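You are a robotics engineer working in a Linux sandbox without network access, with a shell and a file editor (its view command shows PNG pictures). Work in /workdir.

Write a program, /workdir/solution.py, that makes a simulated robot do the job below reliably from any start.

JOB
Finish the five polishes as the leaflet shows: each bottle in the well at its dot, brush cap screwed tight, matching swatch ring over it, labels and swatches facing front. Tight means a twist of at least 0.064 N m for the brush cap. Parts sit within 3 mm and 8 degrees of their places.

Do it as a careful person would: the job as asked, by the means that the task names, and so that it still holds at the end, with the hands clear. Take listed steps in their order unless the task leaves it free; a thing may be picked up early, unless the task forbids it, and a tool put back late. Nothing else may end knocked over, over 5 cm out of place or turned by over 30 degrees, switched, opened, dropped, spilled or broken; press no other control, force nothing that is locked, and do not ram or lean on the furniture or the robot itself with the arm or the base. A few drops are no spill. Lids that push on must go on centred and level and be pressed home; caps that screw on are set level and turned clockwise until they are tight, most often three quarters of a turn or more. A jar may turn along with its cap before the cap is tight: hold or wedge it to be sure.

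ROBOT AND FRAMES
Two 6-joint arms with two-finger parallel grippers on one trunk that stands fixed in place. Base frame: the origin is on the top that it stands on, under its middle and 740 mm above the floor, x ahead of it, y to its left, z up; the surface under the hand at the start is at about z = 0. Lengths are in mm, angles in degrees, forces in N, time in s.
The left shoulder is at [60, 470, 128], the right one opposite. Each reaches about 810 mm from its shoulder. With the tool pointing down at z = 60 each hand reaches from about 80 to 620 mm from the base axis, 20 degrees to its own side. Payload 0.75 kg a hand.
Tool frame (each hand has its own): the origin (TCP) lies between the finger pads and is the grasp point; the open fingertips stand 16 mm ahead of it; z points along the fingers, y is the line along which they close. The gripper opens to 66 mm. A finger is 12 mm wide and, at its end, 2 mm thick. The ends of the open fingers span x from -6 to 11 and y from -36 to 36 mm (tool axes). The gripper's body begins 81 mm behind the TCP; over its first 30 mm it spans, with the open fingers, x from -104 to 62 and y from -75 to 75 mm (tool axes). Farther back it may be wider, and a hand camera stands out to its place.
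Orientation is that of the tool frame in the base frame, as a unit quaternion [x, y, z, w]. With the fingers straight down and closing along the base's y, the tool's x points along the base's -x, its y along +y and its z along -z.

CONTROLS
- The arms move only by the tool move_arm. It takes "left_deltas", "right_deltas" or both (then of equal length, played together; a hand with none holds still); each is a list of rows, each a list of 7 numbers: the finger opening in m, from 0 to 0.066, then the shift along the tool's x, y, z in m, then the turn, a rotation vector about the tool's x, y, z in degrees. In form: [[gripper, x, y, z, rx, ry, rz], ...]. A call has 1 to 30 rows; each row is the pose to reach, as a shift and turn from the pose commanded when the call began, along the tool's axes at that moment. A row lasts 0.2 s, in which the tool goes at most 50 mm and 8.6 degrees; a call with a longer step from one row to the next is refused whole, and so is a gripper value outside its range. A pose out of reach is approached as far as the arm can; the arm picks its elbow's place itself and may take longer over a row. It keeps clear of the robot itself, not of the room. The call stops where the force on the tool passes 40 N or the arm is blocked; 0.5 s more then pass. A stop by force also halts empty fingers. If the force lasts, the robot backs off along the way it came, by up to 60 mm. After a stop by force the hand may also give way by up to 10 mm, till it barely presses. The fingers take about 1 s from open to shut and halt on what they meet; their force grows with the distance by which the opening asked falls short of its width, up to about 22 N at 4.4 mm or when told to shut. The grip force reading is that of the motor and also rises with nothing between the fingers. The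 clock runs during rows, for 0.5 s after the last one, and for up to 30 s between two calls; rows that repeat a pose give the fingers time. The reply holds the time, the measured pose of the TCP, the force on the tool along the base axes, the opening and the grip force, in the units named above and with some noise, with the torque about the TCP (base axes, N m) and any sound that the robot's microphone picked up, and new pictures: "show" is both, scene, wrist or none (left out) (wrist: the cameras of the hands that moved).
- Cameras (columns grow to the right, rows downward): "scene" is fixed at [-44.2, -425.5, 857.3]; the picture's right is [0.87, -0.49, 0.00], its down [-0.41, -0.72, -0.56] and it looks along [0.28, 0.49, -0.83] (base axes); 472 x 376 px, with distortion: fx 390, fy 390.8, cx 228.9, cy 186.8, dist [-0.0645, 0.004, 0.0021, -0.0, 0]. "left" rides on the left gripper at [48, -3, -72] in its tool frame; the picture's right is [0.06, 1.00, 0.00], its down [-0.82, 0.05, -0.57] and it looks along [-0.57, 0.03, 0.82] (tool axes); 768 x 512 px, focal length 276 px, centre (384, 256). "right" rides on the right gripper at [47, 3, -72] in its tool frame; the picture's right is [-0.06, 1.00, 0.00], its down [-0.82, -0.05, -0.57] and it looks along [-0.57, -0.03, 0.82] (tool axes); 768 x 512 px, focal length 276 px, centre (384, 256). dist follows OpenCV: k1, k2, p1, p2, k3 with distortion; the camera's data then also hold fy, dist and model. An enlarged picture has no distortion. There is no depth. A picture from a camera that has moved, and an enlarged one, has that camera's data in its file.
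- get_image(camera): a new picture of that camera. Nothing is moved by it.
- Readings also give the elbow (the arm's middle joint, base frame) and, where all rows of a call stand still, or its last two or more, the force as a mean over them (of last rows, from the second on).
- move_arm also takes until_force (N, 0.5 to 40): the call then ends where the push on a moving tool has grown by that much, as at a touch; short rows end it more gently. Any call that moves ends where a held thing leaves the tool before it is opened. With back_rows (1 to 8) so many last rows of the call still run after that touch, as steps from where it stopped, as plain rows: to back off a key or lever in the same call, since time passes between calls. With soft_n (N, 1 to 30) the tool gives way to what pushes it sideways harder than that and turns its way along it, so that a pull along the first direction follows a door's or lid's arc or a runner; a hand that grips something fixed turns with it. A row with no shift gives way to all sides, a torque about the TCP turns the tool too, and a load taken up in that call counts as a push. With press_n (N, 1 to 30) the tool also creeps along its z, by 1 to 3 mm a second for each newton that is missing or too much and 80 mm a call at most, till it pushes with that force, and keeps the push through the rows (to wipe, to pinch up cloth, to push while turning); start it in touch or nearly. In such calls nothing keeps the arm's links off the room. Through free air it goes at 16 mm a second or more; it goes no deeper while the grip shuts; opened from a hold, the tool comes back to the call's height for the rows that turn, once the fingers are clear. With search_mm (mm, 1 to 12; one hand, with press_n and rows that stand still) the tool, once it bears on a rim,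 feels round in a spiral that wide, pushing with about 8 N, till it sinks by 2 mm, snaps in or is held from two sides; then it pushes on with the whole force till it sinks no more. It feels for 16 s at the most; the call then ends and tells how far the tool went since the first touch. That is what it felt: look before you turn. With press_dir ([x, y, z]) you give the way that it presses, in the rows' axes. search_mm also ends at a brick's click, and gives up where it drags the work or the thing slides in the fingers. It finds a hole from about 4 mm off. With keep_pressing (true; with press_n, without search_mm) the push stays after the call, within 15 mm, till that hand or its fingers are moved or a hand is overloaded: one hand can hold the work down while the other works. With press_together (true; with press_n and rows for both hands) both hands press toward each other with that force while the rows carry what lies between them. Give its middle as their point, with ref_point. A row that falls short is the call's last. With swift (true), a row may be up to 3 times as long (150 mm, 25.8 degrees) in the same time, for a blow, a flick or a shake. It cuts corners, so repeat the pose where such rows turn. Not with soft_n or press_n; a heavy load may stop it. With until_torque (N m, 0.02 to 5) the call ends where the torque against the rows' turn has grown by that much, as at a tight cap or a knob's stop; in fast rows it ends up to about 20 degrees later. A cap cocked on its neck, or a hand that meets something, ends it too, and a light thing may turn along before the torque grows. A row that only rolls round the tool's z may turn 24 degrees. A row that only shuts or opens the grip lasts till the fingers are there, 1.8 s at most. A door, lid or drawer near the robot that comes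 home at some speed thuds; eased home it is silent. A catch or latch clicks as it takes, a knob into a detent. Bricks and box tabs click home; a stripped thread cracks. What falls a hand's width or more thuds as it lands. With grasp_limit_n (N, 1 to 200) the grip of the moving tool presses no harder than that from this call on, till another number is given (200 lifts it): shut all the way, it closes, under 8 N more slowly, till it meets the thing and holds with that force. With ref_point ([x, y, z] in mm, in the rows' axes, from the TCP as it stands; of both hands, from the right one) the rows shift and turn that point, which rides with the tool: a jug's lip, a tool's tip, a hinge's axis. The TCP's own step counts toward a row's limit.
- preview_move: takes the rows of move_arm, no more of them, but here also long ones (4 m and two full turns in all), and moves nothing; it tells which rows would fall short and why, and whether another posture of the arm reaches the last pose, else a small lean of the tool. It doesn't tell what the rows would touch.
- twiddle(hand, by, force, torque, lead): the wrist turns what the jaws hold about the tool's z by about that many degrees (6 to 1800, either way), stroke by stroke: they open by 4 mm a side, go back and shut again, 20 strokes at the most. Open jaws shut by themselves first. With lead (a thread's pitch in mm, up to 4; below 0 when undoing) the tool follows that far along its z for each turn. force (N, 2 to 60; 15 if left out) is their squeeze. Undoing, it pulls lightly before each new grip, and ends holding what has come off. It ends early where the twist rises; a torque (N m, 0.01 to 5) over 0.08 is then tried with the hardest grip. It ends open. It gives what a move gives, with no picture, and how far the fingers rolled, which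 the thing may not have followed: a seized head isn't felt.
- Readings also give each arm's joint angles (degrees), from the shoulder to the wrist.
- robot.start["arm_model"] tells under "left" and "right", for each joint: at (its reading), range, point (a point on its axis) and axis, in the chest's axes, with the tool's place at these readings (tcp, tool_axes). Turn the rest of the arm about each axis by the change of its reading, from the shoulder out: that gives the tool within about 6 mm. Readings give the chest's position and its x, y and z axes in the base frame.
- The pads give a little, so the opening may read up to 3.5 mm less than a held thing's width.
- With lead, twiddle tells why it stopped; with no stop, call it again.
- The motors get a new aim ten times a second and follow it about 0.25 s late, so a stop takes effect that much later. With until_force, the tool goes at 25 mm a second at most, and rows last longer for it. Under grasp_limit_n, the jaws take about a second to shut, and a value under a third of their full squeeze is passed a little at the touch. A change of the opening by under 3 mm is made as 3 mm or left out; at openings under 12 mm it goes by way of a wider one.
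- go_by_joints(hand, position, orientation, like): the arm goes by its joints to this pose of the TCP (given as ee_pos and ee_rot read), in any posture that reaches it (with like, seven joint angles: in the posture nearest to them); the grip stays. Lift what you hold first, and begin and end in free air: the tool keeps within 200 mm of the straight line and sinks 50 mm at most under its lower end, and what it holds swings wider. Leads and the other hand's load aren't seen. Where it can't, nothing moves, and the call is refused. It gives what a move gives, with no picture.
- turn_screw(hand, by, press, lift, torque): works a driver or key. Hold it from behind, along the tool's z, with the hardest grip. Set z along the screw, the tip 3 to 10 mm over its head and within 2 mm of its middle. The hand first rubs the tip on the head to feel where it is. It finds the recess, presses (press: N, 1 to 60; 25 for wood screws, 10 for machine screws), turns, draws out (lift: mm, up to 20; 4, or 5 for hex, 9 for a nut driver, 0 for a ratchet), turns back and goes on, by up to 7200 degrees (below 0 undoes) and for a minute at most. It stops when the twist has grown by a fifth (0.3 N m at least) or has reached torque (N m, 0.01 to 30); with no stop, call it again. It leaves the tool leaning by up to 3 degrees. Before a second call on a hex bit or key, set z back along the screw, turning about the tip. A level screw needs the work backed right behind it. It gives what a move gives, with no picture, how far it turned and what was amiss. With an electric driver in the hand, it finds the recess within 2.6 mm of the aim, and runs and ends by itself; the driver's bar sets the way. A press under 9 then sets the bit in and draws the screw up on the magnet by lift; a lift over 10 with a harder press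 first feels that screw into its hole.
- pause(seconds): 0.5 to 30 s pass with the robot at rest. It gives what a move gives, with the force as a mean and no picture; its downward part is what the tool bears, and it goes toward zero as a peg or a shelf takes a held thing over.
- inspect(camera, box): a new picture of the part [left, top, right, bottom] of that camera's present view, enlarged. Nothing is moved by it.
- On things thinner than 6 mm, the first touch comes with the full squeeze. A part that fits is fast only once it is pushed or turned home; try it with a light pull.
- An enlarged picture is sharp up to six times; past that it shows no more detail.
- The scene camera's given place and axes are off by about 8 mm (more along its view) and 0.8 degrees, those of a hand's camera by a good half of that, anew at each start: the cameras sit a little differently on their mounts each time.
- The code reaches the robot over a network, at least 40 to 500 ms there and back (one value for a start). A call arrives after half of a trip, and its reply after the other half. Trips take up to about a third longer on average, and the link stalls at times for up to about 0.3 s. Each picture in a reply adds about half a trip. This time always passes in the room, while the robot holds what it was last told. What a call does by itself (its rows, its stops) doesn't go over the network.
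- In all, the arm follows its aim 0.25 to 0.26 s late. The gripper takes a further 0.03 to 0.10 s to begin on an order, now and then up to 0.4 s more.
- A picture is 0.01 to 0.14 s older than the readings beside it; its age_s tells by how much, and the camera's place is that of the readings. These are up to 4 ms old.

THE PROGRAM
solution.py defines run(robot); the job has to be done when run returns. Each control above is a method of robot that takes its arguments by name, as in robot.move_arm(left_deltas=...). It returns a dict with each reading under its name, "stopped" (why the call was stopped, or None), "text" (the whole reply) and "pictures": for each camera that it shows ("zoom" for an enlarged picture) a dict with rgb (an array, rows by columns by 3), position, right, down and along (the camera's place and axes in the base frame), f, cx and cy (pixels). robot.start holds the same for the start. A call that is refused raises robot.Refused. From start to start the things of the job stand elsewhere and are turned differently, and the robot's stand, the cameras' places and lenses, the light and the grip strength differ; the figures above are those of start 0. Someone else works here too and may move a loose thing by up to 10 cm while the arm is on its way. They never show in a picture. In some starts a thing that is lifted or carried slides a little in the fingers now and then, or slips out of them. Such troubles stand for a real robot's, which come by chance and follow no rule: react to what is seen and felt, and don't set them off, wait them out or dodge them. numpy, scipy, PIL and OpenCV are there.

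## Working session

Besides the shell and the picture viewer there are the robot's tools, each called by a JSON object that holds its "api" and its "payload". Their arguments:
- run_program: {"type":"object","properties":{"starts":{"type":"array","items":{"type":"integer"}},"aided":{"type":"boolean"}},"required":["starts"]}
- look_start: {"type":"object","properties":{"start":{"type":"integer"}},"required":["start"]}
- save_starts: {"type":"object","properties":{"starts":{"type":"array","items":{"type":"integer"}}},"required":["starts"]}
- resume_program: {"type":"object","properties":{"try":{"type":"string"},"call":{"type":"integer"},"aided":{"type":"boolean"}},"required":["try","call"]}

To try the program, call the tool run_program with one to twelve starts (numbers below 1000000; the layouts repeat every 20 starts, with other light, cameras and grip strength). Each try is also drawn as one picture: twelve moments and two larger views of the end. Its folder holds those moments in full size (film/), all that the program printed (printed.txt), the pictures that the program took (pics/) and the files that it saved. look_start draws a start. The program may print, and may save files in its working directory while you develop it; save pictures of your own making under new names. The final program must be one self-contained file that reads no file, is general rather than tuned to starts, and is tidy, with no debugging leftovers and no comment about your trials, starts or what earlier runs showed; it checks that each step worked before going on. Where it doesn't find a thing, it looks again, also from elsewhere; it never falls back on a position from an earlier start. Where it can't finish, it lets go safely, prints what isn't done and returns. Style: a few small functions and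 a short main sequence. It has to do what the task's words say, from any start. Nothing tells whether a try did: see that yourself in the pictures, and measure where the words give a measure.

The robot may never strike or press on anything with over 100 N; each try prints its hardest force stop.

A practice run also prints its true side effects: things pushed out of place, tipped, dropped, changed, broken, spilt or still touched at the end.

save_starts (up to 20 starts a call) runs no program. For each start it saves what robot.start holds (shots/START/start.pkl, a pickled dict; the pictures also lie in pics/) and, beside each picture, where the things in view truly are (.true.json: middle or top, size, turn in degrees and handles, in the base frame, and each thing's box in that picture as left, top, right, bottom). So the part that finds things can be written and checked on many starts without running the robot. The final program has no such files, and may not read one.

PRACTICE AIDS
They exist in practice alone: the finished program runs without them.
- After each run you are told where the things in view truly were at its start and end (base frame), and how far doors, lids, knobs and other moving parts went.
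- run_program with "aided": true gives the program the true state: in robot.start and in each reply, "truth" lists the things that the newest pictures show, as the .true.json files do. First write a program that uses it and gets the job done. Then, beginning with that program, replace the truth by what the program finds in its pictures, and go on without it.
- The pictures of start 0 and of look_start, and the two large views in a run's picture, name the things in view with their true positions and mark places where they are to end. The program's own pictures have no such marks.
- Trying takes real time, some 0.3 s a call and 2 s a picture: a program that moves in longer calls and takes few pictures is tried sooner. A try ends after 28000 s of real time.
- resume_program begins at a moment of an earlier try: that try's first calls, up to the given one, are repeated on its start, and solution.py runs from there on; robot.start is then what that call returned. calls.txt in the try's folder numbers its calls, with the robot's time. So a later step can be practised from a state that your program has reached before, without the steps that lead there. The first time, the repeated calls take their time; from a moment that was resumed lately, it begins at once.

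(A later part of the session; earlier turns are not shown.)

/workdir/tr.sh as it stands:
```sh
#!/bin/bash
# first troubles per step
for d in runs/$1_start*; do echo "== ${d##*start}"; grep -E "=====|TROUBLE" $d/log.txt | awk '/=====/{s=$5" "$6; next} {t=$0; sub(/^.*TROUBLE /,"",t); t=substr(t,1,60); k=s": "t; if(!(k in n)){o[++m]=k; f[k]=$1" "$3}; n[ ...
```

{"api": "run_program", "payload": {"starts": [448,450,454,456,459,460,461,462,463,472,484,487]}}

```text
start 448: the program ran to its end; ended at 1222 s after 765 calls; force stops 0; side effects: none; picture: runs/035_start448/film.png
truly, at the start (base frame, mm): house color rack middle [285.0, 40.0, 11.0], turned -96.0 degrees; house polish bottle middle [266.0, 430.0, 30.0], turned -89.0 degrees; house polish bottle middle [258.0, 363.0, 30.0], turned -103.0 degrees; house polish bottle middle [255.0, 295.0, 30.0], turned -92.0 degrees; house polish bottle middle [334.0, 391.0, 30.0], turned -100.0 degrees; house polish bottle middle [338.0, 335.0, 30.0], turned 124.0 degrees; swatch ring middle [261.0, -168.0, 19.0], turned -90.0 degrees; swatch ring middle [261.0, -214.0, 19.0], turned -90.0 degrees; swatch ring middle [261.0, -260.0, 19.0], turned -90.0 degrees; swatch ring middle [261.0, -306.0, 19.0], turned -90.0 degrees; swatch ring middle [261.0, -352.0, 19.0], turned -90.0 degrees; brush cap middle [357.0, -161.0, 15.0], turned 10.0 degrees; brush cap middle [330.0, -214.0, 41.0], turned -90.0 degrees; brush cap middle [330.0, -260.0, 41.0], turned -90.0 degrees; brush cap middle [330.0, -306.0, 41.0], turned -90.0 degrees; brush cap middle [330.0, -352.0, 41.0], turned -90.0 degrees
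truly, at the end (base frame, mm): house color rack middle [285.0, 40.0, 11.0], turned -97.0 degrees; house polish bottle middle [292.0, 40.0, 33.0], turned -97.0 degrees; house polish bottle middle [278.0, -76.0, 33.0], turned -97.0 degrees; house polish bottle middle [305.0, 155.0, 33.0], turned -96.0 degrees; house polish bottle middle [298.0, 97.0, 33.0], turned -97.0 degrees; house polish bottle middle [286.0, -18.0, 33.0], turned -97.0 degrees; swatch ring middle [284.0, -18.0, 58.0], turned -96.0 degrees; swatch ring middle [303.0, 155.0, 58.0], turned -100.0 degrees; swatch ring middle [277.0, -76.0, 58.0], turned -98.0 degrees; swatch ring middle [290.0, 39.0, 58.0], turned -97.0 degrees; swatch ring middle [296.0, 97.0, 58.0], turned -96.0 degrees; brush cap middle [278.0, -76.0, 48.0], turned 84.0 degrees; brush cap middle [305.0, 155.0, 48.0], turned -33.0 degrees; brush cap middle [298.0, 97.0, 48.0], turned -88.0 degrees; brush cap middle [292.0, 40.0, 48.0], turned -60.0 degrees; brush cap middle [286.0, -18.0, 48.0], turned -38.0 degrees

start 450: the program ran to its end; ended at 1081 s after 652 calls; force stops 0; side effects: none; picture: runs/035_start450/film.png
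truly, at the start (base frame, mm): house color rack middle [313.0, 59.0, 11.0], turned -72.0 degrees; house polish bottle middle [284.0, 428.0, 30.0], turned -83.0 degrees; house polish bottle middle [274.0, 351.0, 30.0], turned 5.0 degrees; house polish bottle middle [288.0, 292.0, 30.0], turned -86.0 degrees; house polish bottle middle [356.0, 397.0, 30.0], turned -94.0 degrees; house polish bottle middle [356.0, 326.0, 30.0], turned -80.0 degrees; swatch ring middle [255.0, -169.0, 19.0], turned -88.0 degrees; swatch ring middle [256.0, -215.0, 19.0], turned -88.0 degrees; swatch ring middle [258.0, -261.0, 19.0], turned -88.0 degrees; swatch ring middle [260.0, -307.0, 19.0], turned -88.0 degrees; swatch ring middle [261.0, -373.0, 19.0], turned -171.0 degrees; brush cap middle [323.0, -166.0, 41.0], turned -88.0 degrees; brush cap middle [325.0, -212.0, 41.0], turned -88.0 degrees; brush cap middle [327.0, -258.0, 41.0], turned -88.0 degrees; brush cap middle [329.0, -304.0, 41.0], turned -88.0 degrees; brush cap middle [330.0, -350.0, 41.0], turned -88.0 degrees
truly, at the end (base frame, mm): house color rack middle [313.0, 59.0, 11.0], turned -72.0 degrees; house polish bottle middle [320.0, 61.0, 33.0], turned -72.0 degrees; house polish bottle middle [355.0, -49.0, 33.0], turned -73.0 degrees; house polish bottle middle [283.0, 171.0, 33.0], turned -75.0 degrees; house polish bottle middle [301.0, 116.0, 33.0], turned -75.0 degrees; house polish bottle middle [338.0, 6.0, 33.0], turned -72.0 degrees; swatch ring middle [336.0, 6.0, 58.0], turned -75.0 degrees; swatch ring middle [282.0, 170.0, 58.0], turned -74.0 degrees; swatch ring middle [354.0, -48.0, 58.0], turned -74.0 degrees; swatch ring middle [318.0, 60.0, 58.0], turned -73.0 degrees; swatch ring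 middle [299.0, 116.0, 58.0], turned -72.0 degrees; brush cap middle [283.0, 171.0, 48.0], turned -88.0 degrees; brush cap middle [301.0, 116.0, 48.0], turned -121.0 degrees; brush cap middle [320.0, 61.0, 48.0], turned -76.0 degrees; brush cap middle [338.0, 6.0, 48.0], turned -58.0 degrees; brush cap middle [355.0, -49.0, 48.0], turned -54.0 degrees

start 454: the program ran to its end; ended at 1207 s after 858 calls; force stops 0; side effects: none; picture: runs/035_start454/film.png
truly, at the start (base frame, mm): house color rack middle [373.0, -57.0, 11.0], turned -87.0 degrees; house polish bottle middle [309.0, 312.0, 30.0], turned -115.0 degrees; house polish bottle middle [311.0, 239.0, 30.0], turned 82.0 degrees; house polish bottle middle [316.0, 152.0, 30.0], turned 47.0 degrees; house polish bottle middle [385.0, 284.0, 30.0], turned -99.0 degrees; house polish bottle middle [382.0, 184.0, 30.0], turned -162.0 degrees; swatch ring middle [299.0, -265.0, 19.0], turned -94.0 degrees; swatch ring middle [296.0, -311.0, 19.0], turned -94.0 degrees; swatch ring middle [293.0, -357.0, 19.0], turned -94.0 degrees; swatch ring middle [290.0, -403.0, 19.0], turned -94.0 degrees; swatch ring middle [287.0, -449.0, 19.0], turned -94.0 degrees; brush cap middle [368.0, -270.0, 41.0], turned -94.0 degrees; brush cap middle [390.0, -315.0, 15.0], turned -90.0 degrees; brush cap middle [362.0, -362.0, 41.0], turned -94.0 degrees; brush cap middle [359.0, -407.0, 41.0], turned -94.0 degrees; brush cap middle [356.0, -453.0, 41.0], turned -94.0 degrees
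truly, at the end (base frame, mm): house color rack middle [373.0, -57.0, 11.0], turned -87.0 degrees; house polish bottle middle [380.0, -56.0, 33.0], turned -87.0 degrees; house polish bottle middle [385.0, -172.0, 33.0], turned -90.0 degrees; house polish bottle middle [373.0, 59.0, 33.0], turned -88.0 degrees; house polish bottle middle [376.0, 2.0, 33.0], turned -90.0 degrees; house polish bottle middle [383.0, -114.0, 33.0], turned -87.0 degrees; swatch ring middle [381.0, -115.0, 58.0], turned -86.0 degrees; swatch ring middle [371.0, 59.0, 58.0], turned -88.0 degrees; swatch ring middle [384.0, -172.0, 58.0], turned -88.0 degrees; swatch ring middle [378.0, -56.0, 58.0], turned -89.0 degrees; swatch ring middle [374.0, 2.0, 58.0], turned -88.0 degrees; brush cap middle [373.0, 59.0, 48.0], turned -132.0 degrees; brush cap middle [385.0, -172.0, 48.0], turned 95.0 degrees; brush cap middle [376.0, 2.0, 48.0], turned 17.0 degrees; brush cap middle [380.0, -56.0, 48.0], turned -71.0 degrees; brush cap middle [383.0, -114.0, 48.0], turned 47.0 degrees

start 456: the program ran to its end; ended at 1607 s after 1068 calls; force stops 0; side effects: none; picture: runs/035_start456/film.png
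truly, at the start (base frame, mm): house color rack middle [324.0, -60.0, 11.0], turned 90.0 degrees; house polish bottle middle [309.0, 331.0, 30.0], turned -82.0 degrees; house polish bottle middle [309.0, 263.0, 30.0], turned -96.0 degrees; house polish bottle middle [330.0, 206.0, 30.0], turned -173.0 degrees; house polish bottle middle [381.0, 300.0, 30.0], turned -93.0 degrees; house polish bottle middle [398.0, 237.0, 30.0], turned 15.0 degrees; swatch ring middle [292.0, -269.0, 19.0], turned -87.0 degrees; swatch ring middle [295.0, -315.0, 19.0], turned -87.0 degrees; swatch ring middle [298.0, -361.0, 19.0], turned -87.0 degrees; swatch ring middle [301.0, -407.0, 19.0], turned -87.0 degrees; swatch ring middle [295.0, -464.0, 19.0], turned -166.0 degrees; brush cap middle [361.0, -265.0, 41.0], turned -87.0 degrees; brush cap middle [364.0, -311.0, 41.0], turned -87.0 degrees; brush cap middle [367.0, -357.0, 41.0], turned -87.0 degrees; brush cap middle [369.0, -403.0, 41.0], turned -87.0 degrees; brush cap middle [372.0, -449.0, 41.0], turned -87.0 degrees
truly, at the end (base frame, mm): house color rack middle [324.0, -60.0, 11.0], turned 90.0 degrees; house polish bottle middle [318.0, -59.0, 33.0], turned 89.0 degrees; house polish bottle middle [318.0, 56.0, 33.0], turned 87.0 degrees; house polish bottle middle [317.0, -176.0, 33.0], turned 87.0 degrees; house polish bottle middle [318.0, -117.0, 33.0], turned 89.0 degrees; house polish bottle middle [319.0, -1.0, 33.0], turned 90.0 degrees; swatch ring middle [320.0, -2.0, 58.0], turned 88.0 degrees; swatch ring middle [320.0, -175.0, 58.0], turned 90.0 degrees; swatch ring middle [321.0, 57.0, 58.0], turned 91.0 degrees; swatch ring middle [319.0, -59.0, 58.0], turned 89.0 degrees; swatch ring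 middle [320.0, -117.0, 58.0], turned 88.0 degrees; brush cap middle [318.0, 56.0, 48.0], turned -33.0 degrees; brush cap middle [319.0, -1.0, 48.0], turned -30.0 degrees; brush cap middle [318.0, -59.0, 48.0], turned -6.0 degrees; brush cap middle [318.0, -117.0, 48.0], turned -44.0 degrees; brush cap middle [317.0, -176.0, 48.0], turned -39.0 degrees

start 459: the program ran to its end; ended at 1268 s after 740 calls; force stops 0; side effects: none; picture: runs/035_start459/film.png
truly, at the start (base frame, mm): house color rack middle [339.0, 62.0, 11.0], turned -104.0 degrees; house polish bottle middle [288.0, 449.0, 30.0], turned -108.0 degrees; house polish bottle middle [279.0, 391.0, 30.0], turned -173.0 degrees; house polish bottle middle [233.0, 324.0, 30.0], turned -111.0 degrees; house polish bottle middle [339.0, 390.0, 30.0], turned -119.0 degrees; house polish bottle middle [309.0, 325.0, 30.0], turned -105.0 degrees; swatch ring middle [282.0, -147.0, 19.0], turned -99.0 degrees; swatch ring middle [274.0, -192.0, 19.0], turned -99.0 degrees; swatch ring middle [267.0, -238.0, 19.0], turned -99.0 degrees; swatch ring middle [260.0, -283.0, 19.0], turned -99.0 degrees; swatch ring middle [253.0, -329.0, 19.0], turned -99.0 degrees; brush cap middle [350.0, -157.0, 41.0], turned -99.0 degrees; brush cap middle [342.0, -203.0, 41.0], turned -99.0 degrees; brush cap middle [335.0, -248.0, 41.0], turned -99.0 degrees; brush cap middle [328.0, -294.0, 41.0], turned -99.0 degrees; brush cap middle [321.0, -339.0, 41.0], turned -99.0 degrees
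truly, at the end (base frame, mm): house color rack middle [339.0, 62.0, 11.0], turned -104.0 degrees; house polish bottle middle [346.0, 61.0, 33.0], turned -105.0 degrees; house polish bottle middle [319.0, -52.0, 33.0], turned -103.0 degrees; house polish bottle middle [373.0, 174.0, 33.0], turned -107.0 degrees; house polish bottle middle [359.0, 117.0, 33.0], turned -106.0 degrees; house polish bottle middle [332.0, 5.0, 33.0], turned -104.0 degrees; swatch ring middle [331.0, 5.0, 58.0], turned -105.0 degrees; swatch ring middle [372.0, 173.0, 58.0], turned -104.0 degrees; swatch ring middle [317.0, -52.0, 58.0], turned -103.0 degrees; swatch ring middle [344.0, 60.0, 58.0], turned -106.0 degrees; swatch ring middle [357.0, 117.0, 58.0], turned -106.0 degrees; brush cap middle [373.0, 174.0, 48.0], turned -86.0 degrees; brush cap middle [359.0, 117.0, 48.0], turned -35.0 degrees; brush cap middle [346.0, 61.0, 48.0], turned -77.0 degrees; brush cap middle [332.0, 5.0, 48.0], turned -60.0 degrees; brush cap middle [319.0, -52.0, 48.0], turned -82.0 degrees

start 460: the program ran to its end; ended at 1394 s after 678 calls; force stops 0; side effects: none; picture: runs/035_start460/film.png
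truly, at the start (base frame, mm): house color rack middle [358.0, 57.0, 11.0], turned 100.0 degrees; house polish bottle middle [284.0, 418.0, 30.0], turned -89.0 degrees; house polish bottle middle [254.0, 334.0, 30.0], turned -39.0 degrees; house polish bottle middle [273.0, 283.0, 30.0], turned -92.0 degrees; house polish bottle middle [352.0, 379.0, 30.0], turned -100.0 degrees; house polish bottle middle [341.0, 288.0, 30.0], turned 80.0 degrees; swatch ring middle [245.0, -149.0, 19.0], turned -89.0 degrees; swatch ring middle [245.0, -195.0, 19.0], turned -89.0 degrees; swatch ring middle [246.0, -241.0, 19.0], turned -89.0 degrees; swatch ring middle [246.0, -287.0, 19.0], turned -89.0 degrees; swatch ring middle [247.0, -333.0, 19.0], turned -89.0 degrees; brush cap middle [313.0, -148.0, 41.0], turned -89.0 degrees; brush cap middle [314.0, -194.0, 41.0], turned -89.0 degrees; brush cap middle [315.0, -240.0, 41.0], turned -89.0 degrees; brush cap middle [315.0, -286.0, 41.0], turned -89.0 degrees; brush cap middle [316.0, -332.0, 41.0], turned -89.0 degrees
truly, at the end (base frame, mm): house color rack middle [358.0, 57.0, 11.0], turned 100.0 degrees; house polish bottle middle [352.0, 56.0, 33.0], turned 97.0 degrees; house polish bottle middle [333.0, 170.0, 33.0], turned 99.0 degrees; house polish bottle middle [372.0, -58.0, 33.0], turned 98.0 degrees; house polish bottle middle [362.0, -1.0, 33.0], turned 97.0 degrees; house polish bottle middle [342.0, 113.0, 33.0], turned 97.0 degrees; swatch ring middle [344.0, 112.0, 58.0], turned 99.0 degrees; swatch ring middle [375.0, -57.0, 58.0], turned 100.0 degrees; swatch ring middle [335.0, 171.0, 58.0], turned 99.0 degrees; swatch ring middle [354.0, 57.0, 58.0], turned 100.0 degrees; swatch ring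 middle [364.0, 0.0, 58.0], turned 99.0 degrees; brush cap middle [333.0, 170.0, 48.0], turned -55.0 degrees; brush cap middle [342.0, 113.0, 48.0], turned -165.0 degrees; brush cap middle [352.0, 56.0, 48.0], turned -84.0 degrees; brush cap middle [362.0, -1.0, 48.0], turned -62.0 degrees; brush cap middle [372.0, -58.0, 48.0], turned -68.0 degrees

start 461: the program ran to its end; ended at 1063 s after 712 calls; force stops 0; side effects: none; picture: runs/035_start461/film.png
truly, at the start (base frame, mm): house color rack middle [311.0, 48.0, 11.0], turned -93.0 degrees; house polish bottle middle [266.0, 421.0, 30.0], turned -87.0 degrees; house polish bottle middle [260.0, 353.0, 30.0], turned -101.0 degrees; house polish bottle middle [251.0, 267.0, 30.0], turned -139.0 degrees; house polish bottle middle [335.0, 384.0, 30.0], turned -98.0 degrees; house polish bottle middle [349.0, 311.0, 30.0], turned -162.0 degrees; swatch ring middle [243.0, -164.0, 19.0], turned -90.0 degrees; swatch ring middle [243.0, -210.0, 19.0], turned -90.0 degrees; swatch ring middle [243.0, -256.0, 19.0], turned -90.0 degrees; swatch ring middle [243.0, -302.0, 19.0], turned -90.0 degrees; swatch ring middle [244.0, -362.0, 19.0], turned 77.0 degrees; brush cap middle [312.0, -165.0, 41.0], turned -90.0 degrees; brush cap middle [312.0, -211.0, 41.0], turned -90.0 degrees; brush cap middle [312.0, -257.0, 41.0], turned -90.0 degrees; brush cap middle [285.0, -310.0, 15.0], turned 86.0 degrees; brush cap middle [312.0, -349.0, 41.0], turned -90.0 degrees
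truly, at the end (base frame, mm): house color rack middle [311.0, 48.0, 11.0], turned -93.0 degrees; house polish bottle middle [318.0, 47.0, 33.0], turned -93.0 degrees; house polish bottle middle [311.0, -69.0, 33.0], turned -93.0 degrees; house polish bottle middle [323.0, 163.0, 33.0], turned -95.0 degrees; house polish bottle middle [321.0, 105.0, 33.0], turned -94.0 degrees; house polish bottle middle [315.0, -10.0, 33.0], turned -94.0 degrees; swatch ring middle [313.0, -11.0, 58.0], turned -90.0 degrees; swatch ring middle [322.0, 163.0, 58.0], turned -95.0 degrees; swatch ring middle [310.0, -70.0, 58.0], turned -94.0 degrees; swatch ring middle [317.0, 47.0, 58.0], turned -94.0 degrees; swatch ring middle [319.0, 105.0, 58.0], turned -96.0 degrees; brush cap middle [323.0, 163.0, 48.0], turned -38.0 degrees; brush cap middle [321.0, 105.0, 48.0], turned -120.0 degrees; brush cap middle [318.0, 47.0, 48.0], turned -79.0 degrees; brush cap middle [311.0, -69.0, 48.0], turned 132.0 degrees; brush cap middle [315.0, -10.0, 48.0], turned -49.0 degrees

start 462: the program ran to its end; ended at 999 s after 670 calls; force stops 0; side effects: none; picture: runs/035_start462/film.png
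truly, at the start (base frame, mm): house color rack middle [340.0, -64.0, 11.0], turned -91.0 degrees; house polish bottle middle [312.0, 348.0, 30.0], turned -84.0 degrees; house polish bottle middle [328.0, 281.0, 30.0], turned 111.0 degrees; house polish bottle middle [322.0, 201.0, 30.0], turned -53.0 degrees; house polish bottle middle [383.0, 314.0, 30.0], turned -95.0 degrees; house polish bottle middle [382.0, 243.0, 30.0], turned -81.0 degrees; swatch ring middle [311.0, -268.0, 19.0], turned -90.0 degrees; swatch ring middle [311.0, -314.0, 19.0], turned -90.0 degrees; swatch ring middle [311.0, -360.0, 19.0], turned -90.0 degrees; swatch ring middle [311.0, -406.0, 19.0], turned -90.0 degrees; swatch ring middle [311.0, -452.0, 19.0], turned -90.0 degrees; brush cap middle [380.0, -268.0, 41.0], turned -90.0 degrees; brush cap middle [380.0, -314.0, 41.0], turned -90.0 degrees; brush cap middle [380.0, -360.0, 41.0], turned -90.0 degrees; brush cap middle [411.0, -391.0, 15.0], turned -99.0 degrees; brush cap middle [380.0, -452.0, 41.0], turned -90.0 degrees
truly, at the end (base frame, mm): house color rack middle [340.0, -64.0, 11.0], turned -91.0 degrees; house polish bottle middle [347.0, -63.0, 33.0], turned -93.0 degrees; house polish bottle middle [343.0, -180.0, 33.0], turned -94.0 degrees; house polish bottle middle [349.0, 53.0, 33.0], turned -94.0 degrees; house polish bottle middle [348.0, -5.0, 33.0], turned -94.0 degrees; house polish bottle middle [345.0, -122.0, 33.0], turned -94.0 degrees; swatch ring middle [344.0, -122.0, 58.0], turned -93.0 degrees; swatch ring middle [348.0, 53.0, 58.0], turned -92.0 degrees; swatch ring middle [342.0, -179.0, 58.0], turned -92.0 degrees; swatch ring middle [345.0, -63.0, 58.0], turned -94.0 degrees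; swatch ring middle [347.0, -5.0, 58.0], turned -93.0 degrees; brush cap middle [349.0, 53.0, 48.0], turned -70.0 degrees; brush cap middle [348.0, -5.0, 48.0], turned -69.0 degrees; brush cap middle [347.0, -63.0, 48.0], turned -53.0 degrees; brush cap middle [343.0, -180.0, 48.0], turned 87.0 degrees; brush cap middle [345.0, -122.0, 48.0], turned -44.0 degrees

start 463: the program ran to its end; ended at 1111 s after 688 calls; force stops 0; side effects: none; picture: runs/035_start463/film.png
truly, at the start (base frame, mm): house color rack middle [284.0, 47.0, 11.0], turned -79.0 degrees; house polish bottle middle [256.0, 351.0, 30.0], turned -91.0 degrees; house polish bottle middle [267.0, 284.0, 30.0], turned -80.0 degrees; house polish bottle middle [324.0, 395.0, 30.0], turned -88.0 degrees; house polish bottle middle [332.0, 324.0, 30.0], turned -74.0 degrees; swatch ring middle [257.0, -166.0, 19.0], turned -93.0 degrees; swatch ring middle [255.0, -212.0, 19.0], turned -93.0 degrees; swatch ring middle [253.0, -258.0, 19.0], turned -93.0 degrees; swatch ring middle [251.0, -304.0, 19.0], turned -93.0 degrees; swatch ring middle [243.0, -364.0, 19.0], turned 176.0 degrees; brush cap middle [326.0, -169.0, 41.0], turned -93.0 degrees; brush cap middle [324.0, -215.0, 41.0], turned -93.0 degrees; brush cap middle [348.0, -277.0, 15.0], turned 93.0 degrees; brush cap middle [320.0, -307.0, 41.0], turned -93.0 degrees; brush cap middle [318.0, -353.0, 41.0], turned -93.0 degrees; polish set leaflet middle [518.0, 91.0, 133.0], turned -94.0 degrees
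truly, at the end (base frame, mm): house color rack middle [283.0, 47.0, 11.0], turned -79.0 degrees; house polish bottle middle [290.0, 49.0, 33.0], turned -79.0 degrees; house polish bottle middle [311.0, -65.0, 33.0], turned -80.0 degrees; house polish bottle middle [268.0, 163.0, 33.0], turned -79.0 degrees; house polish bottle middle [279.0, 106.0, 33.0], turned -79.0 degrees; house polish bottle middle [301.0, -8.0, 33.0], turned -79.0 degrees; swatch ring middle [299.0, -7.0, 58.0], turned -82.0 degrees; swatch ring middle [266.0, 163.0, 58.0], turned -81.0 degrees; swatch ring middle [310.0, -65.0, 58.0], turned -77.0 degrees; swatch ring middle [288.0, 49.0, 58.0], turned -79.0 degrees; swatch ring middle [278.0, 106.0, 58.0], turned -80.0 degrees; brush cap middle [268.0, 163.0, 48.0], turned -80.0 degrees; brush cap middle [279.0, 106.0, 48.0], turned -88.0 degrees; brush cap middle [311.0, -65.0, 48.0], turned -20.0 degrees; brush cap middle [290.0, 49.0, 48.0], turned -58.0 degrees; brush cap middle [301.0, -8.0, 48.0], turned 17.0 degrees

start 472: the program ran to its end; ended at 1217 s after 707 calls; force stops 0; side effects: none; picture: runs/035_start472/film.png
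truly, at the start (base frame, mm): house color rack middle [328.0, -14.0, 11.0], turned -82.0 degrees; house polish bottle middle [340.0, 394.0, 30.0], turned -91.0 degrees; house polish bottle middle [329.0, 327.0, 30.0], turned -105.0 degrees; house polish bottle middle [324.0, 259.0, 30.0], turned -94.0 degrees; house polish bottle middle [406.0, 352.0, 30.0], turned -102.0 degrees; house polish bottle middle [396.0, 282.0, 30.0], turned -88.0 degrees; swatch ring middle [311.0, -218.0, 19.0], turned -90.0 degrees; swatch ring middle [311.0, -264.0, 19.0], turned -90.0 degrees; swatch ring middle [311.0, -310.0, 19.0], turned -90.0 degrees; swatch ring middle [311.0, -356.0, 19.0], turned -90.0 degrees; swatch ring middle [311.0, -402.0, 19.0], turned -90.0 degrees; brush cap middle [352.0, -229.0, 15.0], turned 87.0 degrees; brush cap middle [380.0, -264.0, 41.0], turned -90.0 degrees; brush cap middle [380.0, -310.0, 41.0], turned -90.0 degrees; brush cap middle [380.0, -356.0, 41.0], turned -90.0 degrees; brush cap middle [380.0, -402.0, 41.0], turned -90.0 degrees
truly, at the end (base frame, mm): house color rack middle [328.0, -14.0, 11.0], turned -82.0 degrees; house polish bottle middle [335.0, -12.0, 33.0], turned -82.0 degrees; house polish bottle middle [352.0, -127.0, 33.0], turned -82.0 degrees; house polish bottle middle [318.0, 102.0, 33.0], turned -85.0 degrees; house polish bottle middle [326.0, 45.0, 33.0], turned -82.0 degrees; house polish bottle middle [342.0, -70.0, 33.0], turned -82.0 degrees; swatch ring middle [341.0, -71.0, 58.0], turned -79.0 degrees; swatch ring middle [317.0, 101.0, 58.0], turned -83.0 degrees; swatch ring middle [350.0, -129.0, 58.0], turned -82.0 degrees; swatch ring middle [333.0, -13.0, 58.0], turned -78.0 degrees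; swatch ring middle [324.0, 44.0, 58.0], turned -80.0 degrees; brush cap middle [352.0, -127.0, 48.0], turned -52.0 degrees; brush cap middle [318.0, 102.0, 48.0], turned -112.0 degrees; brush cap middle [326.0, 45.0, 48.0], turned -77.0 degrees; brush cap middle [335.0, -12.0, 48.0], turned -39.0 degrees; brush cap middle [342.0, -70.0, 48.0], turned -49.0 degrees

start 484: the program ran to its end; ended at 1193 s after 752 calls; force stops 0; side effects: none; picture: runs/035_start484/film.png
truly, at the start (base frame, mm): house color rack middle [226.0, 19.0, 11.0], turned 87.0 degrees; house polish bottle middle [219.0, 402.0, 30.0], turned -91.0 degrees; house polish bottle middle [212.0, 316.0, 30.0], turned -74.0 degrees; house polish bottle middle [203.0, 267.0, 30.0], turned -94.0 degrees; house polish bottle middle [285.0, 361.0, 30.0], turned -102.0 degrees; house polish bottle middle [276.0, 257.0, 30.0], turned 17.0 degrees; swatch ring middle [218.0, -215.0, 19.0], turned -92.0 degrees; swatch ring middle [217.0, -261.0, 19.0], turned -92.0 degrees; swatch ring middle [215.0, -307.0, 19.0], turned -92.0 degrees; swatch ring middle [214.0, -353.0, 19.0], turned -92.0 degrees; swatch ring middle [212.0, -399.0, 19.0], turned -92.0 degrees; brush cap middle [287.0, -217.0, 41.0], turned -92.0 degrees; brush cap middle [286.0, -263.0, 41.0], turned -92.0 degrees; brush cap middle [284.0, -309.0, 41.0], turned -92.0 degrees; brush cap middle [256.0, -358.0, 15.0], turned -100.0 degrees; brush cap middle [281.0, -401.0, 41.0], turned -92.0 degrees
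truly, at the end (base frame, mm): house color rack middle [226.0, 19.0, 11.0], turned 87.0 degrees; house polish bottle middle [220.0, 19.0, 33.0], turned 84.0 degrees; house polish bottle middle [226.0, 135.0, 33.0], turned 87.0 degrees; house polish bottle middle [214.0, -97.0, 33.0], turned 87.0 degrees; house polish bottle middle [217.0, -38.0, 33.0], turned 84.0 degrees; house polish bottle middle [222.0, 77.0, 33.0], turned 87.0 degrees; swatch ring middle [224.0, 77.0, 58.0], turned 90.0 degrees; swatch ring middle [215.0, -97.0, 58.0], turned 87.0 degrees; swatch ring middle [228.0, 134.0, 58.0], turned 86.0 degrees; swatch ring middle [222.0, 20.0, 58.0], turned 86.0 degrees; swatch ring middle [219.0, -39.0, 58.0], turned 87.0 degrees; brush cap middle [226.0, 135.0, 48.0], turned -23.0 degrees; brush cap middle [222.0, 77.0, 48.0], turned -56.0 degrees; brush cap middle [220.0, 19.0, 48.0], turned -61.0 degrees; brush cap middle [214.0, -97.0, 48.0], turned 44.0 degrees; brush cap middle [217.0, -38.0, 48.0], turned -45.0 degrees

start 487: the program ran to its end; ended at 1364 s after 812 calls; force stops 0; side effects: none; picture: runs/035_start487/film.png
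truly, at the start (base frame, mm): house color rack middle [400.0, 6.0, 11.0], turned 85.0 degrees; house polish bottle middle [308.0, 376.0, 30.0], turned 169.0 degrees; house polish bottle middle [314.0, 307.0, 30.0], turned -108.0 degrees; house polish bottle middle [305.0, 240.0, 30.0], turned -97.0 degrees; house polish bottle middle [392.0, 329.0, 30.0], turned -105.0 degrees; house polish bottle middle [379.0, 259.0, 30.0], turned -91.0 degrees; swatch ring middle [296.0, -219.0, 19.0], turned -86.0 degrees; swatch ring middle [299.0, -265.0, 19.0], turned -86.0 degrees; swatch ring middle [303.0, -310.0, 19.0], turned -86.0 degrees; swatch ring middle [306.0, -356.0, 19.0], turned -86.0 degrees; swatch ring middle [309.0, -402.0, 19.0], turned -86.0 degrees; brush cap middle [365.0, -214.0, 41.0], turned -86.0 degrees; brush cap middle [368.0, -260.0, 41.0], turned -86.0 degrees; brush cap middle [371.0, -306.0, 41.0], turned -86.0 degrees; brush cap middle [344.0, -357.0, 15.0], turned 85.0 degrees; brush cap middle [378.0, -397.0, 41.0], turned -86.0 degrees
truly, at the end (base frame, mm): house color rack middle [400.0, 6.0, 11.0], turned 85.0 degrees; house polish bottle middle [394.0, 6.0, 33.0], turned 84.0 degrees; house polish bottle middle [405.0, 122.0, 33.0], turned 84.0 degrees; house polish bottle middle [383.0, -109.0, 33.0], turned 83.0 degrees; house polish bottle middle [389.0, -51.0, 33.0], turned 84.0 degrees; house polish bottle middle [400.0, 64.0, 33.0], turned 83.0 degrees; swatch ring middle [402.0, 63.0, 58.0], turned 86.0 degrees; swatch ring middle [385.0, -108.0, 58.0], turned 84.0 degrees; swatch ring middle [407.0, 122.0, 58.0], turned 78.0 degrees; swatch ring middle [396.0, 5.0, 58.0], turned 79.0 degrees; swatch ring middle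 [391.0, -52.0, 58.0], turned 85.0 degrees; brush cap middle [405.0, 122.0, 48.0], turned -55.0 degrees; brush cap middle [400.0, 64.0, 48.0], turned -33.0 degrees; brush cap middle [394.0, 6.0, 48.0], turned -48.0 degrees; brush cap middle [383.0, -109.0, 48.0], turned -70.0 degrees; brush cap middle [389.0, -51.0, 48.0], turned -55.0 degrees
```

```bash
cd /workdir && ./tr.sh 035 && grep -E "===== hang|RING|turned|see rack" runs/035_start487/log.txt | tail -22 | cut -c1-150; for s in 035_start484 035_start472 033_start447 033_start433 033_start428; do echo $s; grep -E "===== hang|RING|turned" runs/$s/log.txt | awk '/=====/{printf "%s ",$6; next} /turned/{printf "turned "; next} {gsub(/\]/,""); printf "%s; ",$NF} END{print ""}'; done
```

```text
== 448
  388 v61 seat_cap yellow: the gold cap does not go in x1
== 450
== 454
  428 v70 seat_cap yellow: the cap does not slip over the neck x1
  922 v121 screw_cap yellow: the bottle has not stayed in its place x1
== 456
  205 v30 stand_bottle purple: the purple bottle is no longer where it was x1
  485 v79 seat_cap yellow: the brush has missed the bottle x1
  784 v106 screw_cap teal: the bottle has not stayed in its place x4
  1067 v161 screw_cap teal: the teal bottle is no longer where it was x1
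== 459
  222 v31 stand_bottle red: the red bottle is no longer where it was x1
  350 v51 seat_cap red: the brush has missed the bottle x1
== 460
== 461
  147 v27 stand_bottle yellow: the yellow bottle is no longer where it was x1
== 462
== 463
== 472
  551 v73 seat_cap pink: the gold cap does not go in x1
== 484
  397 v61 seat_cap teal: the cap does not slip over the neck x1
== 487
  241 v39 stand_bottle purple: the purple bottle is no longer where it was x1
 935 c586 v117 see rack 0.99 [ 0.37 -1.19  0.75  0.02 -0.01 -0.08]
 940 c590 v119 see rack 0.89 [-0.13  0.99 -0.68  0.07  0.15  0.03]
1012 c619 v121 see rack 0.97 [ 0.34 -1.54  1.12  0.04 -0.26 -0.05]
1018 c623 v123 see rack 0.91 [-0.63  0.53 -0.85 -0.04  0.15 -0.04]
1018 c623 v123 ===== hang_ring pink
1099 c667 v131 see rack 0.91 [ 0.01  0.38  0.27 -0.02  0.06 -0.01]
1099 c667 v131 RING 0.78 1.00 [ 0.16 -0.43  0.04  0.01 -0.06  6.3 ]
1115 c676 v132 turned 6.30 [-0.48 -0.68 -0.62 -0.12  0.07  6.68]
1128 c685 v136 see rack 0.92 [-0.1  -0.22 -0.14 -0.02  0.06  0.07]
1128 c685 v136 RING 0.67 1.00 [ 0.31 -0.48 -0.61 -0.02 -0.1  -4.01]
1128 c685 v136 ===== hang_ring purple
1222 c732 v144 see rack 0.90 [ 0.4   0.78 -0.37  0.02 -0.04  0.01]
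1222 c732 v144 RING 0.64 1.00 [-0.58 -1.31  0.13 -0.21 -0.02  3.88]
1222 c732 v144 ===== hang_ring teal
1276 c758 v149 see rack 0.99 [-0.5   0.49 -0.13 -0.14 -0.2  -0.  ]
1276 c758 v149 RING 0.73 1.00 [-0.34 -0.76  0.9   0.04  0.06 -3.19]
1276 c758 v149 ===== hang_ring yellow
1313 c780 v154 see rack 0.80 [ 0.85 -0.97  0.93  0.86 -0.11 -0.03]
1313 c780 v154 RING 0.78 0.92 [ 0.09 -0.68 -0.45 -0.03  0.03  1.34]
1313 c780 v154 ===== hang_ring red
1353 c806 v159 see rack 0.83 [ 0.01  0.18  0.15  0.15 -0.19 -0.03]
1353 c806 v159 RING 0.75 1.00 [ 1.06 -0.04 -0.16 -0.15  0.06  2.38]
035_start484
pink 12.72; turned 0.69; purple 3.58; teal -0.08; yellow 1.58; red 0.23; 
035_start472
red -1.54; yellow 1.96; teal 3.84; purple 1.39; pink 5.07; turned -0.76; 
033_start447
pink 3.3; purple -0.4; teal -0.67; yellow 6.08; turned 3.05; red -0.72; 
033_start433
red 0.47; yellow 2.73; teal -18.35; turned 1.36; purple -4.45; pink 4.26; 
033_start428
red 0.09; yellow 1.98; teal 0.22; purple 3.61; pink -0.19; 
```

```bash
cd /workdir && awk '$1>=700 && $1<=1180' runs/035_start456/log.txt | grep -vE "settle|lined up|surround|anchored" | cut -c1-140 | head -130
```

```text
 706 c502 v99 stroke True -0.04 17.31 16.90 [-1.8   1.1   0.13]
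 707 c503 v99   then True 0.12 25.11 16.90 [-2.01  1.3   0.13]
 712 c507 v100 see rack 0.95 [-0.47  1.24 -0.86 -0.13  0.08  0.23]
 712 c507 v100 see gold cap 0.90 [ 0.29 -0.36 -5.1   0.76  0.27 -0.24]
 712 c507 v100 RIM [ 0.29 -0.36 -0.1   0.76  0.27 -0.24] 0.80
 718 c511 v102 see rack 0.84 [ 0.45 -0.38  0.57  0.09 -0.23 -0.22]
 718 c511 v102 BOTTLE 0.97 [ 0.06  0.06  0.32  0.57  0.15 -2.38]
 718 c511 v102 ===== screw_cap teal
 720 c513 v103 see gold cap 0.89 [-1.2   1.87  0.82 -0.2  -0.38 -0.69]
 736 c521 v103 stroke False 0.01 129.43 17.10 [-1.62  0.49  0.4 ]
 736 c521 v103   then False 0.01 129.43 17.10 [-1.62  0.49  0.4 ]
 756 c528 v103 stroke False 0.06 129.65 16.90 [-2.12  0.79 -0.08]
 756 c528 v103   then False 0.06 129.65 16.90 [-2.12  0.79 -0.08]
 772 c535 v103 stroke True -0.10 23.05 16.50 [-0.81  0.49  0.1 ]
 773 c536 v103   then True 0.15 30.45 16.50 [-0.81  0.59  0.1 ]
 778 c540 v104 see rack 0.98 [-0.4   1.2  -0.7   0.02  0.37  0.19]
 778 c540 v104 see gold cap 0.92 [ 0.13 -0.45 -5.27  0.56  0.18 -1.49]
 778 c540 v104 RIM [ 0.13 -0.45 -0.27  0.56  0.18 -1.49] 0.59
 784 c544 v106 see rack 0.78 [ 0.01 -0.44  0.29 -0.02 -0.07 -0.03]
 784 c544 v106 see teal bottle 0.66 [-0.59  0.19 -1.11 -0.66  0.04 -1.96]
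 784 c544 v106 BOTTLE 0.55 [-0.29 -0.65 -0.08 -0.21  0.49 -3.05]
 784 c544 v106 see teal bottle 0.79 [ 0.09  0.3  -0.09  0.47 -0.15 -0.07]
 784 c544 v106 TROUBLE the bottle has not stayed in its place
 787 c549 v108 see rack 0.85 [-0.02 -0.19  0.06  0.05 -0.01 -0.  ]
 787 c549 v108 BOTTLE 0.64 [ 0.11  0.03  0.31  0.51 -0.05 -3.35]
 787 c549 v108 ===== screw_cap teal
 788 c552 v110 see rack 0.83 [ 0.26 -0.18 -0.02  0.03  0.12  0.07]
 788 c552 v110 see gold cap 0.92 [-0.05 -0.12 -5.31  0.5  -0.2   0.36]
 788 c552 v110 RIM [-0.05 -0.12 -0.31  0.5  -0.2   0.36] 0.54
 790 c554 v111 see gold cap 0.88 [-0.15 -0.15 -0.25  0.01  0.   -1.04]
 804 c565 v111 stroke True -0.04 -125.09 16.90 [ 0.6  -0.3   0.39]
 805 c566 v111   then True 0.16 -117.47 17.10 [ 1.2  -0.31  0.27]
 810 c570 v112 see rack 0.89 [-0.09  0.18 -0.64  0.11 -0.01 -0.12]
 810 c570 v112 see gold cap 0.97 [-0.07 -0.31 -4.81  0.51 -0.11  0.73]
 810 c570 v112 RIM [-0.07 -0.31  0.19  0.51 -0.11  0.73] 0.52
 812 c574 v114 see rack 0.85 [-0.08  0.25  0.24 -0.05 -0.05  0.13]
 812 c574 v114 see teal bottle 0.49 [-0.42 -3.32  0.23  3.16  0.78  0.6 ]
 812 c574 v114 BOTTLE 0.49 [-0.52 -3.24  0.51  3.6   0.57 -2.74]
 812 c574 v114 see teal bottle 0.96 [ 0.3   3.23 -0.35 -1.72 -0.55 -0.28]
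 812 c574 v114 TROUBLE the bottle has not stayed in its place
 815 c579 v116 see rack 0.85 [-0.14 -0.25  0.2  -0.11 -0.02 -0.06]
 815 c579 v116 see teal bottle 0.52 [-0.32 -3.13  0.2   3.    0.58  0.51]
 815 c579 v116 BOTTLE 0.44 [-0.55 -3.16  0.47  4.99  0.58 -2.52]
 815 c579 v116 see teal bottle 0.67 [-0.29  4.06  0.09  1.33  0.5  -0.23]
 816 c581 v117 see teal bottle 0.71 [ 1.68  0.84 -1.82 -2.94 -2.06  0.65]
 816 c581 v117 PLAN teal bottle 1 15.93 right lean 0.00 [ 56.88  42.52  69.19   1.87  69.09 148.25]
 826 c584 v118 see teal bottle 0.66 [-1.29 -1.59 -0.23 -2.49  2.7  -2.43]
 832 c588 v118 gap 29.10 [ 0.01 -0.37 -0.16 -0.15  0.15 -0.01]
 834 c589 v118 END 5.95 [316.01 -56.35   9.4 ] 0.00 [ 58.24  41.88  70.    -1.74  68.1  148.77]
 836 c591 v119 in hand teal bottle 0.57 0.66 [ 0.28  0.23 -0.8   0.61 -0.77  1.49]
 836 c591 v119 see rack 0.97 [ 0.6   0.26 -0.39 -0.2   0.22 -0.02]
 839 c593 v119 lowered 2.70 [-0.79 -0.82 -0.37] [1.2, 1.8, 4.7]
 840 c594 v119 lowered -2 [-0.69 -0.34  0.74] [-0.5, -0.3, 6.8]
 845 c598 v120 see rack 0.98 [-0.15  0.22  0.09  0.05  0.01 -0.02]
 845 c598 v120 see teal bottle 0.77 [ 0.43 -0.04  0.08  0.72  0.37 -1.79]
 845 c598 v120 BOTTLE 0 [ 0.09  0.66 -1.18  1.1   0.41 -1.68]
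 845 c598 v120 ===== screw_cap teal
 855 c602 v122 see rack 0.84 [-0.47 -0.65  0.53  0.24 -0.13  0.12]
 855 c602 v122 see gold cap 0.88 [ 0.08  0.35 -5.43  0.45 -0.15  0.09]
 855 c602 v122 RIM [ 0.08  0.35 -0.43  0.45 -0.15  0.09] 0.48
 857 c604 v123 see gold cap 0.93 [ 0.13  0.16 -0.37  0.08 -0.07 -1.05]
 869 c614 v123 stroke True -0.01 -128.07 16.90 [ 1.2  -0.1  -0.12]
 871 c615 v123   then True 0.11 -120.33 16.90 [ 1.81 -0.1  -0.32]
 876 c619 v124 see rack 0.89 [ 0.23  0.43 -0.58  0.25 -0.04 -0.12]
 876 c619 v124 see gold cap 0.94 [-0.12 -0.17 -4.79  0.38 -0.14  1.5 ]
 876 c619 v124 RIM [-0.12 -0.17  0.21  0.38 -0.14  1.5 ] 0.41
 878 c623 v126 see rack 0.83 [-0.16 -0.37  0.52 -0.15  0.02  0.05]
 878 c623 v126 see teal bottle 1.00 [-0.3  -1.26  1.48 -0.3  -0.35 -1.64]
 878 c623 v126 BOTTLE 0.50 [-0.21 -0.56  0.24  0.45  0.23 -3.32]
 878 c623 v126 see teal bottle 0.69 [ 0.02 -0.31 -0.04 -0.91 -0.04 -0.09]
 878 c623 v126 TROUBLE the bottle has not stayed in its place
 880 c628 v128 see rack 0.88 [-0.01  0.13  0.2  -0.11 -0.01  0.01]
 880 c628 v128 see teal bottle 0.43 [-0.65 -3.61 -1.55  5.34  1.46  0.87]
 880 c628 v128 see teal bottle 0.43 [-0.65 -3.61 -1.55  5.34  1.46  0.87]
 888 c632 v130 stray teal bottle 4.00 0.88 (array([316., -56.,   9.]), 0, -128)
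 888 c633 v131 stray teal bottle 4.00 0.87 (array([316., -56.,   9.]), 0, -166)
 888 c634 v132 stray teal bottle 4.00 0.36 (array([535., -26.,  10.]), 70, 91)
 894 c637 v134 stray teal bottle 2.50 0.78 (array([315., -56.,   9.]), 0, 125)
 894 c638 v135 see yellow bottle 0.63 [ 0.95  1.36  0.02  0.51 -0.37  0.2 ]
 894 c638 v135 see purple bottle 0.68 [ 0.49  1.94  0.43  0.46 -0.56  1.19]
 894 c638 v135   teal bottle (array([315., -56.,   9.]), -4, 0, False)
 904 c641 v136 see teal bottle 0.66 [ 2.21 -0.23 -1.22  0.65 -0.29 -0.39]
 914 c644 v137 see teal bottle 0.85 [-2.26 -0.65  0.37 -2.08  1.31 -0.11]
 921 c647 v138 see teal bottle 0.73 [ 0.86  0.03  1.06  2.15 -0.72  0.17]
 925 c649 v139 see teal bottle 0.86 [-0.49  0.27 -0.92 -0.76 -0.63 -0.11]
 925 c649 v139 PLAN teal bottle 40 31.33 right lean 0.00 [ 58.94  42.93  68.5   -2.41  68.58 -25.72]
 931 c651 v140 see teal bottle 0.73 [-0.19 -0.01  0.23  1.23  0.52  0.33]
 936 c655 v140 gap 28.90 [ 0.24 -0.45  0.42  0.06 -0.09 -0.11]
 938 c656 v140 END 8.97 [190.   0.   0.] 0.00 [  75.02   43.3    69.7    -1.74   67.05 -104.77]
 944 c658 v141 in hand teal bottle 0.68 0.66 [ 0.22  0.34 -0.95 -0.76 -0.19  0.26]
 947 c660 v141 lowered -4 [0.52 0.6  3.48] [2.1, 5.8, 14.0]
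 952 c664 v142 see teal bottle 0.77 [-0.14  0.06 -1.55  0.24  0.51  1.78]
 967 c670 v143 see teal bottle 0.84 [ 0.74 -0.44  0.36  0.02  0.01 -0.89]
 970 c672 v144 see teal bottle 0.76 [ 0.91 -0.74  0.06 -0.02 -0.08  1.26]
 975 c674 v145 see teal bottle 0.89 [-0.42 -0.25  1.16  0.39  0.1  -1.99]
 975 c674 v145 PLAN teal bottle 1 12.63 right lean 0.00 [  74.59   44.     68.48   -1.06   67.99 -105.76]
 986 c678 v146 see teal bottle 0.65 [ 0.91  1.78 -0.82 -0.16  0.1   1.08]
 994 c684 v146 gap 28.90 [-0.17  0.95  0.91 -0.36 -0.11  0.  ]
 996 c685 v146 END 10.71 [316.01 -56.3    9.79] 0.00 [ 58.62  42.92  68.33  -1.74  68.74 -30.88]
1000 c687 v147 in hand teal bottle 0.52 0.50 [-0.07 -0.32  0.57 -0.85 -0.3   0.24]
1000 c687 v147 see rack 0.83 [-0.28  0.78 -0.66  0.03 -0.09 -0.17]
1004 c690 v147 lowered 2.70 [-0.2   0.05 -2.2 ] [1.6, 2.8, 4.5]
1005 c691 v147 lowered -2 [-0.41  0.18  0.41] [5.7, 8.9, 1.3]
1010 c695 v148 see rack 0.97 [ 0.2  -0.3   0.06 -0.31  0.03  0.11]
1010 c695 v148 see teal bottle 0.80 [ 0.51  0.38  1.63  0.12 -1.82 -0.32]
1010 c695 v148 BOTTLE 0 [ 0.68  0.74  0.07  0.52 -1.76 -0.36]
1010 c695 v148 ===== screw_cap teal
1014 c698 v150 see rack 0.85 [ 0.08 -0.54  0.55  0.1  -0.01  0.06]
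1014 c698 v150 see gold cap 0.90 [-0.16  0.45 -5.3   0.4  -0.12 -0.12]
1014 c698 v150 RIM [-0.16  0.45 -0.3   0.4  -0.12 -0.12] 0.42
1016 c700 v151 see gold cap 0.86 [ 0.04 -0.02 -0.36  0.07 -0.13 -0.88]
1029 c710 v151 stroke True -0.07 -126.49 16.90 [ 0.6  -0.1   0.49]
1030 c711 v151   then True 0.25 -119.18 17.10 [1.01 0.1  0.39]
1034 c715 v152 see rack 0.87 [ 0.04  0.42 -0.48  0.3   0.02 -0.11]
1034 c715 v152 see gold cap 0.94 [-0.07 -0.27 -4.82  0.39 -0.13 -0.41]
1034 c715 v152 RIM [-0.07 -0.27  0.18  0.39 -0.13 -0.41] 0.41
1036 c719 v154 see rack 0.83 [ 0.16 -0.37  0.17 -0.04 -0.03  0.12]
1036 c719 v154 see teal bottle 0.82 [-0.32 -2.96  0.33 -0.19  0.99 -2.55]
1036 c719 v154 BOTTLE 0.50 [ 0.34 -2.17  0.34  0.01 -0.74 -2.91]
1036 c719 v154 see teal bottle 0.48 [-2.09 -0.78 -0.92  7.38  3.76  1.77]
1036 c719 v154 TROUBLE the bottle has not stayed in its place
1039 c724 v156 see rack 0.82 [-0.33 -0.03  0.09 -0.04 -0.02  0.03]
1039 c724 v156 see teal bottle 0.62 [ 0.12  7.14  0.49  3.76 -0.22 -0.97]
1039 c724 v156 BOTTLE 0.46 [-1.47  4.16  0.8  11.24  2.66 -2.17]
1039 c724 v156 see teal bottle 0.64 [-0.15  0.77  0.67  1.02  0.12 -0.3 ]
1040 c726 v157 see teal bottle 0.42 [-1.91 -1.73 -0.91 -2.35  0.63 -1.91]
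1050 c729 v158 see teal bottle 0.53 [ 3.53  1.08 -0.15 -2.67  0.02  0.43]
1057 c732 v159 see teal bottle 0.34 [-4.64  2.87 -1.56 -0.25  0.69 -1.1 ]
1061 c734 v160 see teal bottle 0.59 [-1.41  3.05  0.23 -0.81 -2.91 -2.3 ]
1061 c734 v160 PLAN teal bottle 40 31.98 right lean 10.00 [ 57.52  51.07  54.07   1.09  88.02 151.27]
```

```bash
cd /workdir && awk '$1>=905 && $1<=960' runs/035_start454/log.txt | grep -vE "settle|lined up|surround|anchored" | cut -c1-140 | head -24
```

```text
 913 c654 v118 stroke True -0.04 10.24 16.90 [0.98 0.5  0.69]
 914 c655 v118   then True 0.14 17.90 16.90 [1.49 0.8  0.61]
 919 c659 v119 see rack 0.85 [ 1.02 -0.62 -0.17  0.03 -0.23 -0.08]
 919 c659 v119 see gold cap 0.98 [-0.82  0.98 -5.33 -0.43 -0.68 -0.81]
 919 c659 v119 RIM [-0.82  0.98 -0.33 -0.43 -0.68 -0.81] 0.81
 922 c663 v121 see rack 0.83 [-0.75  0.61  0.69  0.13  0.04 -0.12]
 922 c663 v121 BOTTLE 0.83 [-2.4  -0.2  -0.11  0.23  0.17  7.02]
 922 c663 v121 see yellow bottle 0.94 [ 1.51 -0.12  0.56 -0.37  0.2  -6.45]
 922 c663 v121 TROUBLE the bottle has not stayed in its place
 925 c668 v123 see rack 0.81 [ 0.03  0.18  0.31  0.03 -0.06  0.02]
 925 c668 v123 BOTTLE 0.79 [ 0.63 -0.21 -0.23  0.41 -0.01 -5.54]
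 925 c668 v123 ===== screw_cap yellow
 926 c671 v125 see rack 0.82 [-0.32  0.27  0.31  0.02  0.01 -0.  ]
 926 c671 v125 see gold cap 0.91 [-0.62  0.86 -5.23 -0.21 -0.06  0.75]
 926 c671 v125 RIM [-0.62  0.86 -0.23 -0.21 -0.06  0.75] 0.22
 934 c674 v126 see gold cap 0.91 [ 0.21 -1.05 -0.9   1.23 -0.73  0.1 ]
 946 c684 v126 stroke True -0.01 -128.26 16.90 [-0.69  0.   -0.01]
 948 c685 v126   then True 0.16 -120.34 16.90 [-1.4  -0.2  -0.02]
 953 c689 v127 see rack 0.93 [ 0.41 -0.75 -1.47  0.06 -0.16 -0.17]
 953 c689 v127 see gold cap 1.00 [-0.39 -0.24 -4.72  0.87 -1.16  0.04]
 953 c689 v127 RIM [-0.39 -0.24  0.28  0.87 -1.16  0.04] 1.45
 960 c694 v129 see rack 0.80 [-0.36  0.27  0.72 -0.11  0.15  0.14]
 960 c694 v129 BOTTLE 0.99 [-0.08  0.07  0.33 -0.15  0.13 -3.3 ]
 960 c694 v129 ===== screw_cap red
```

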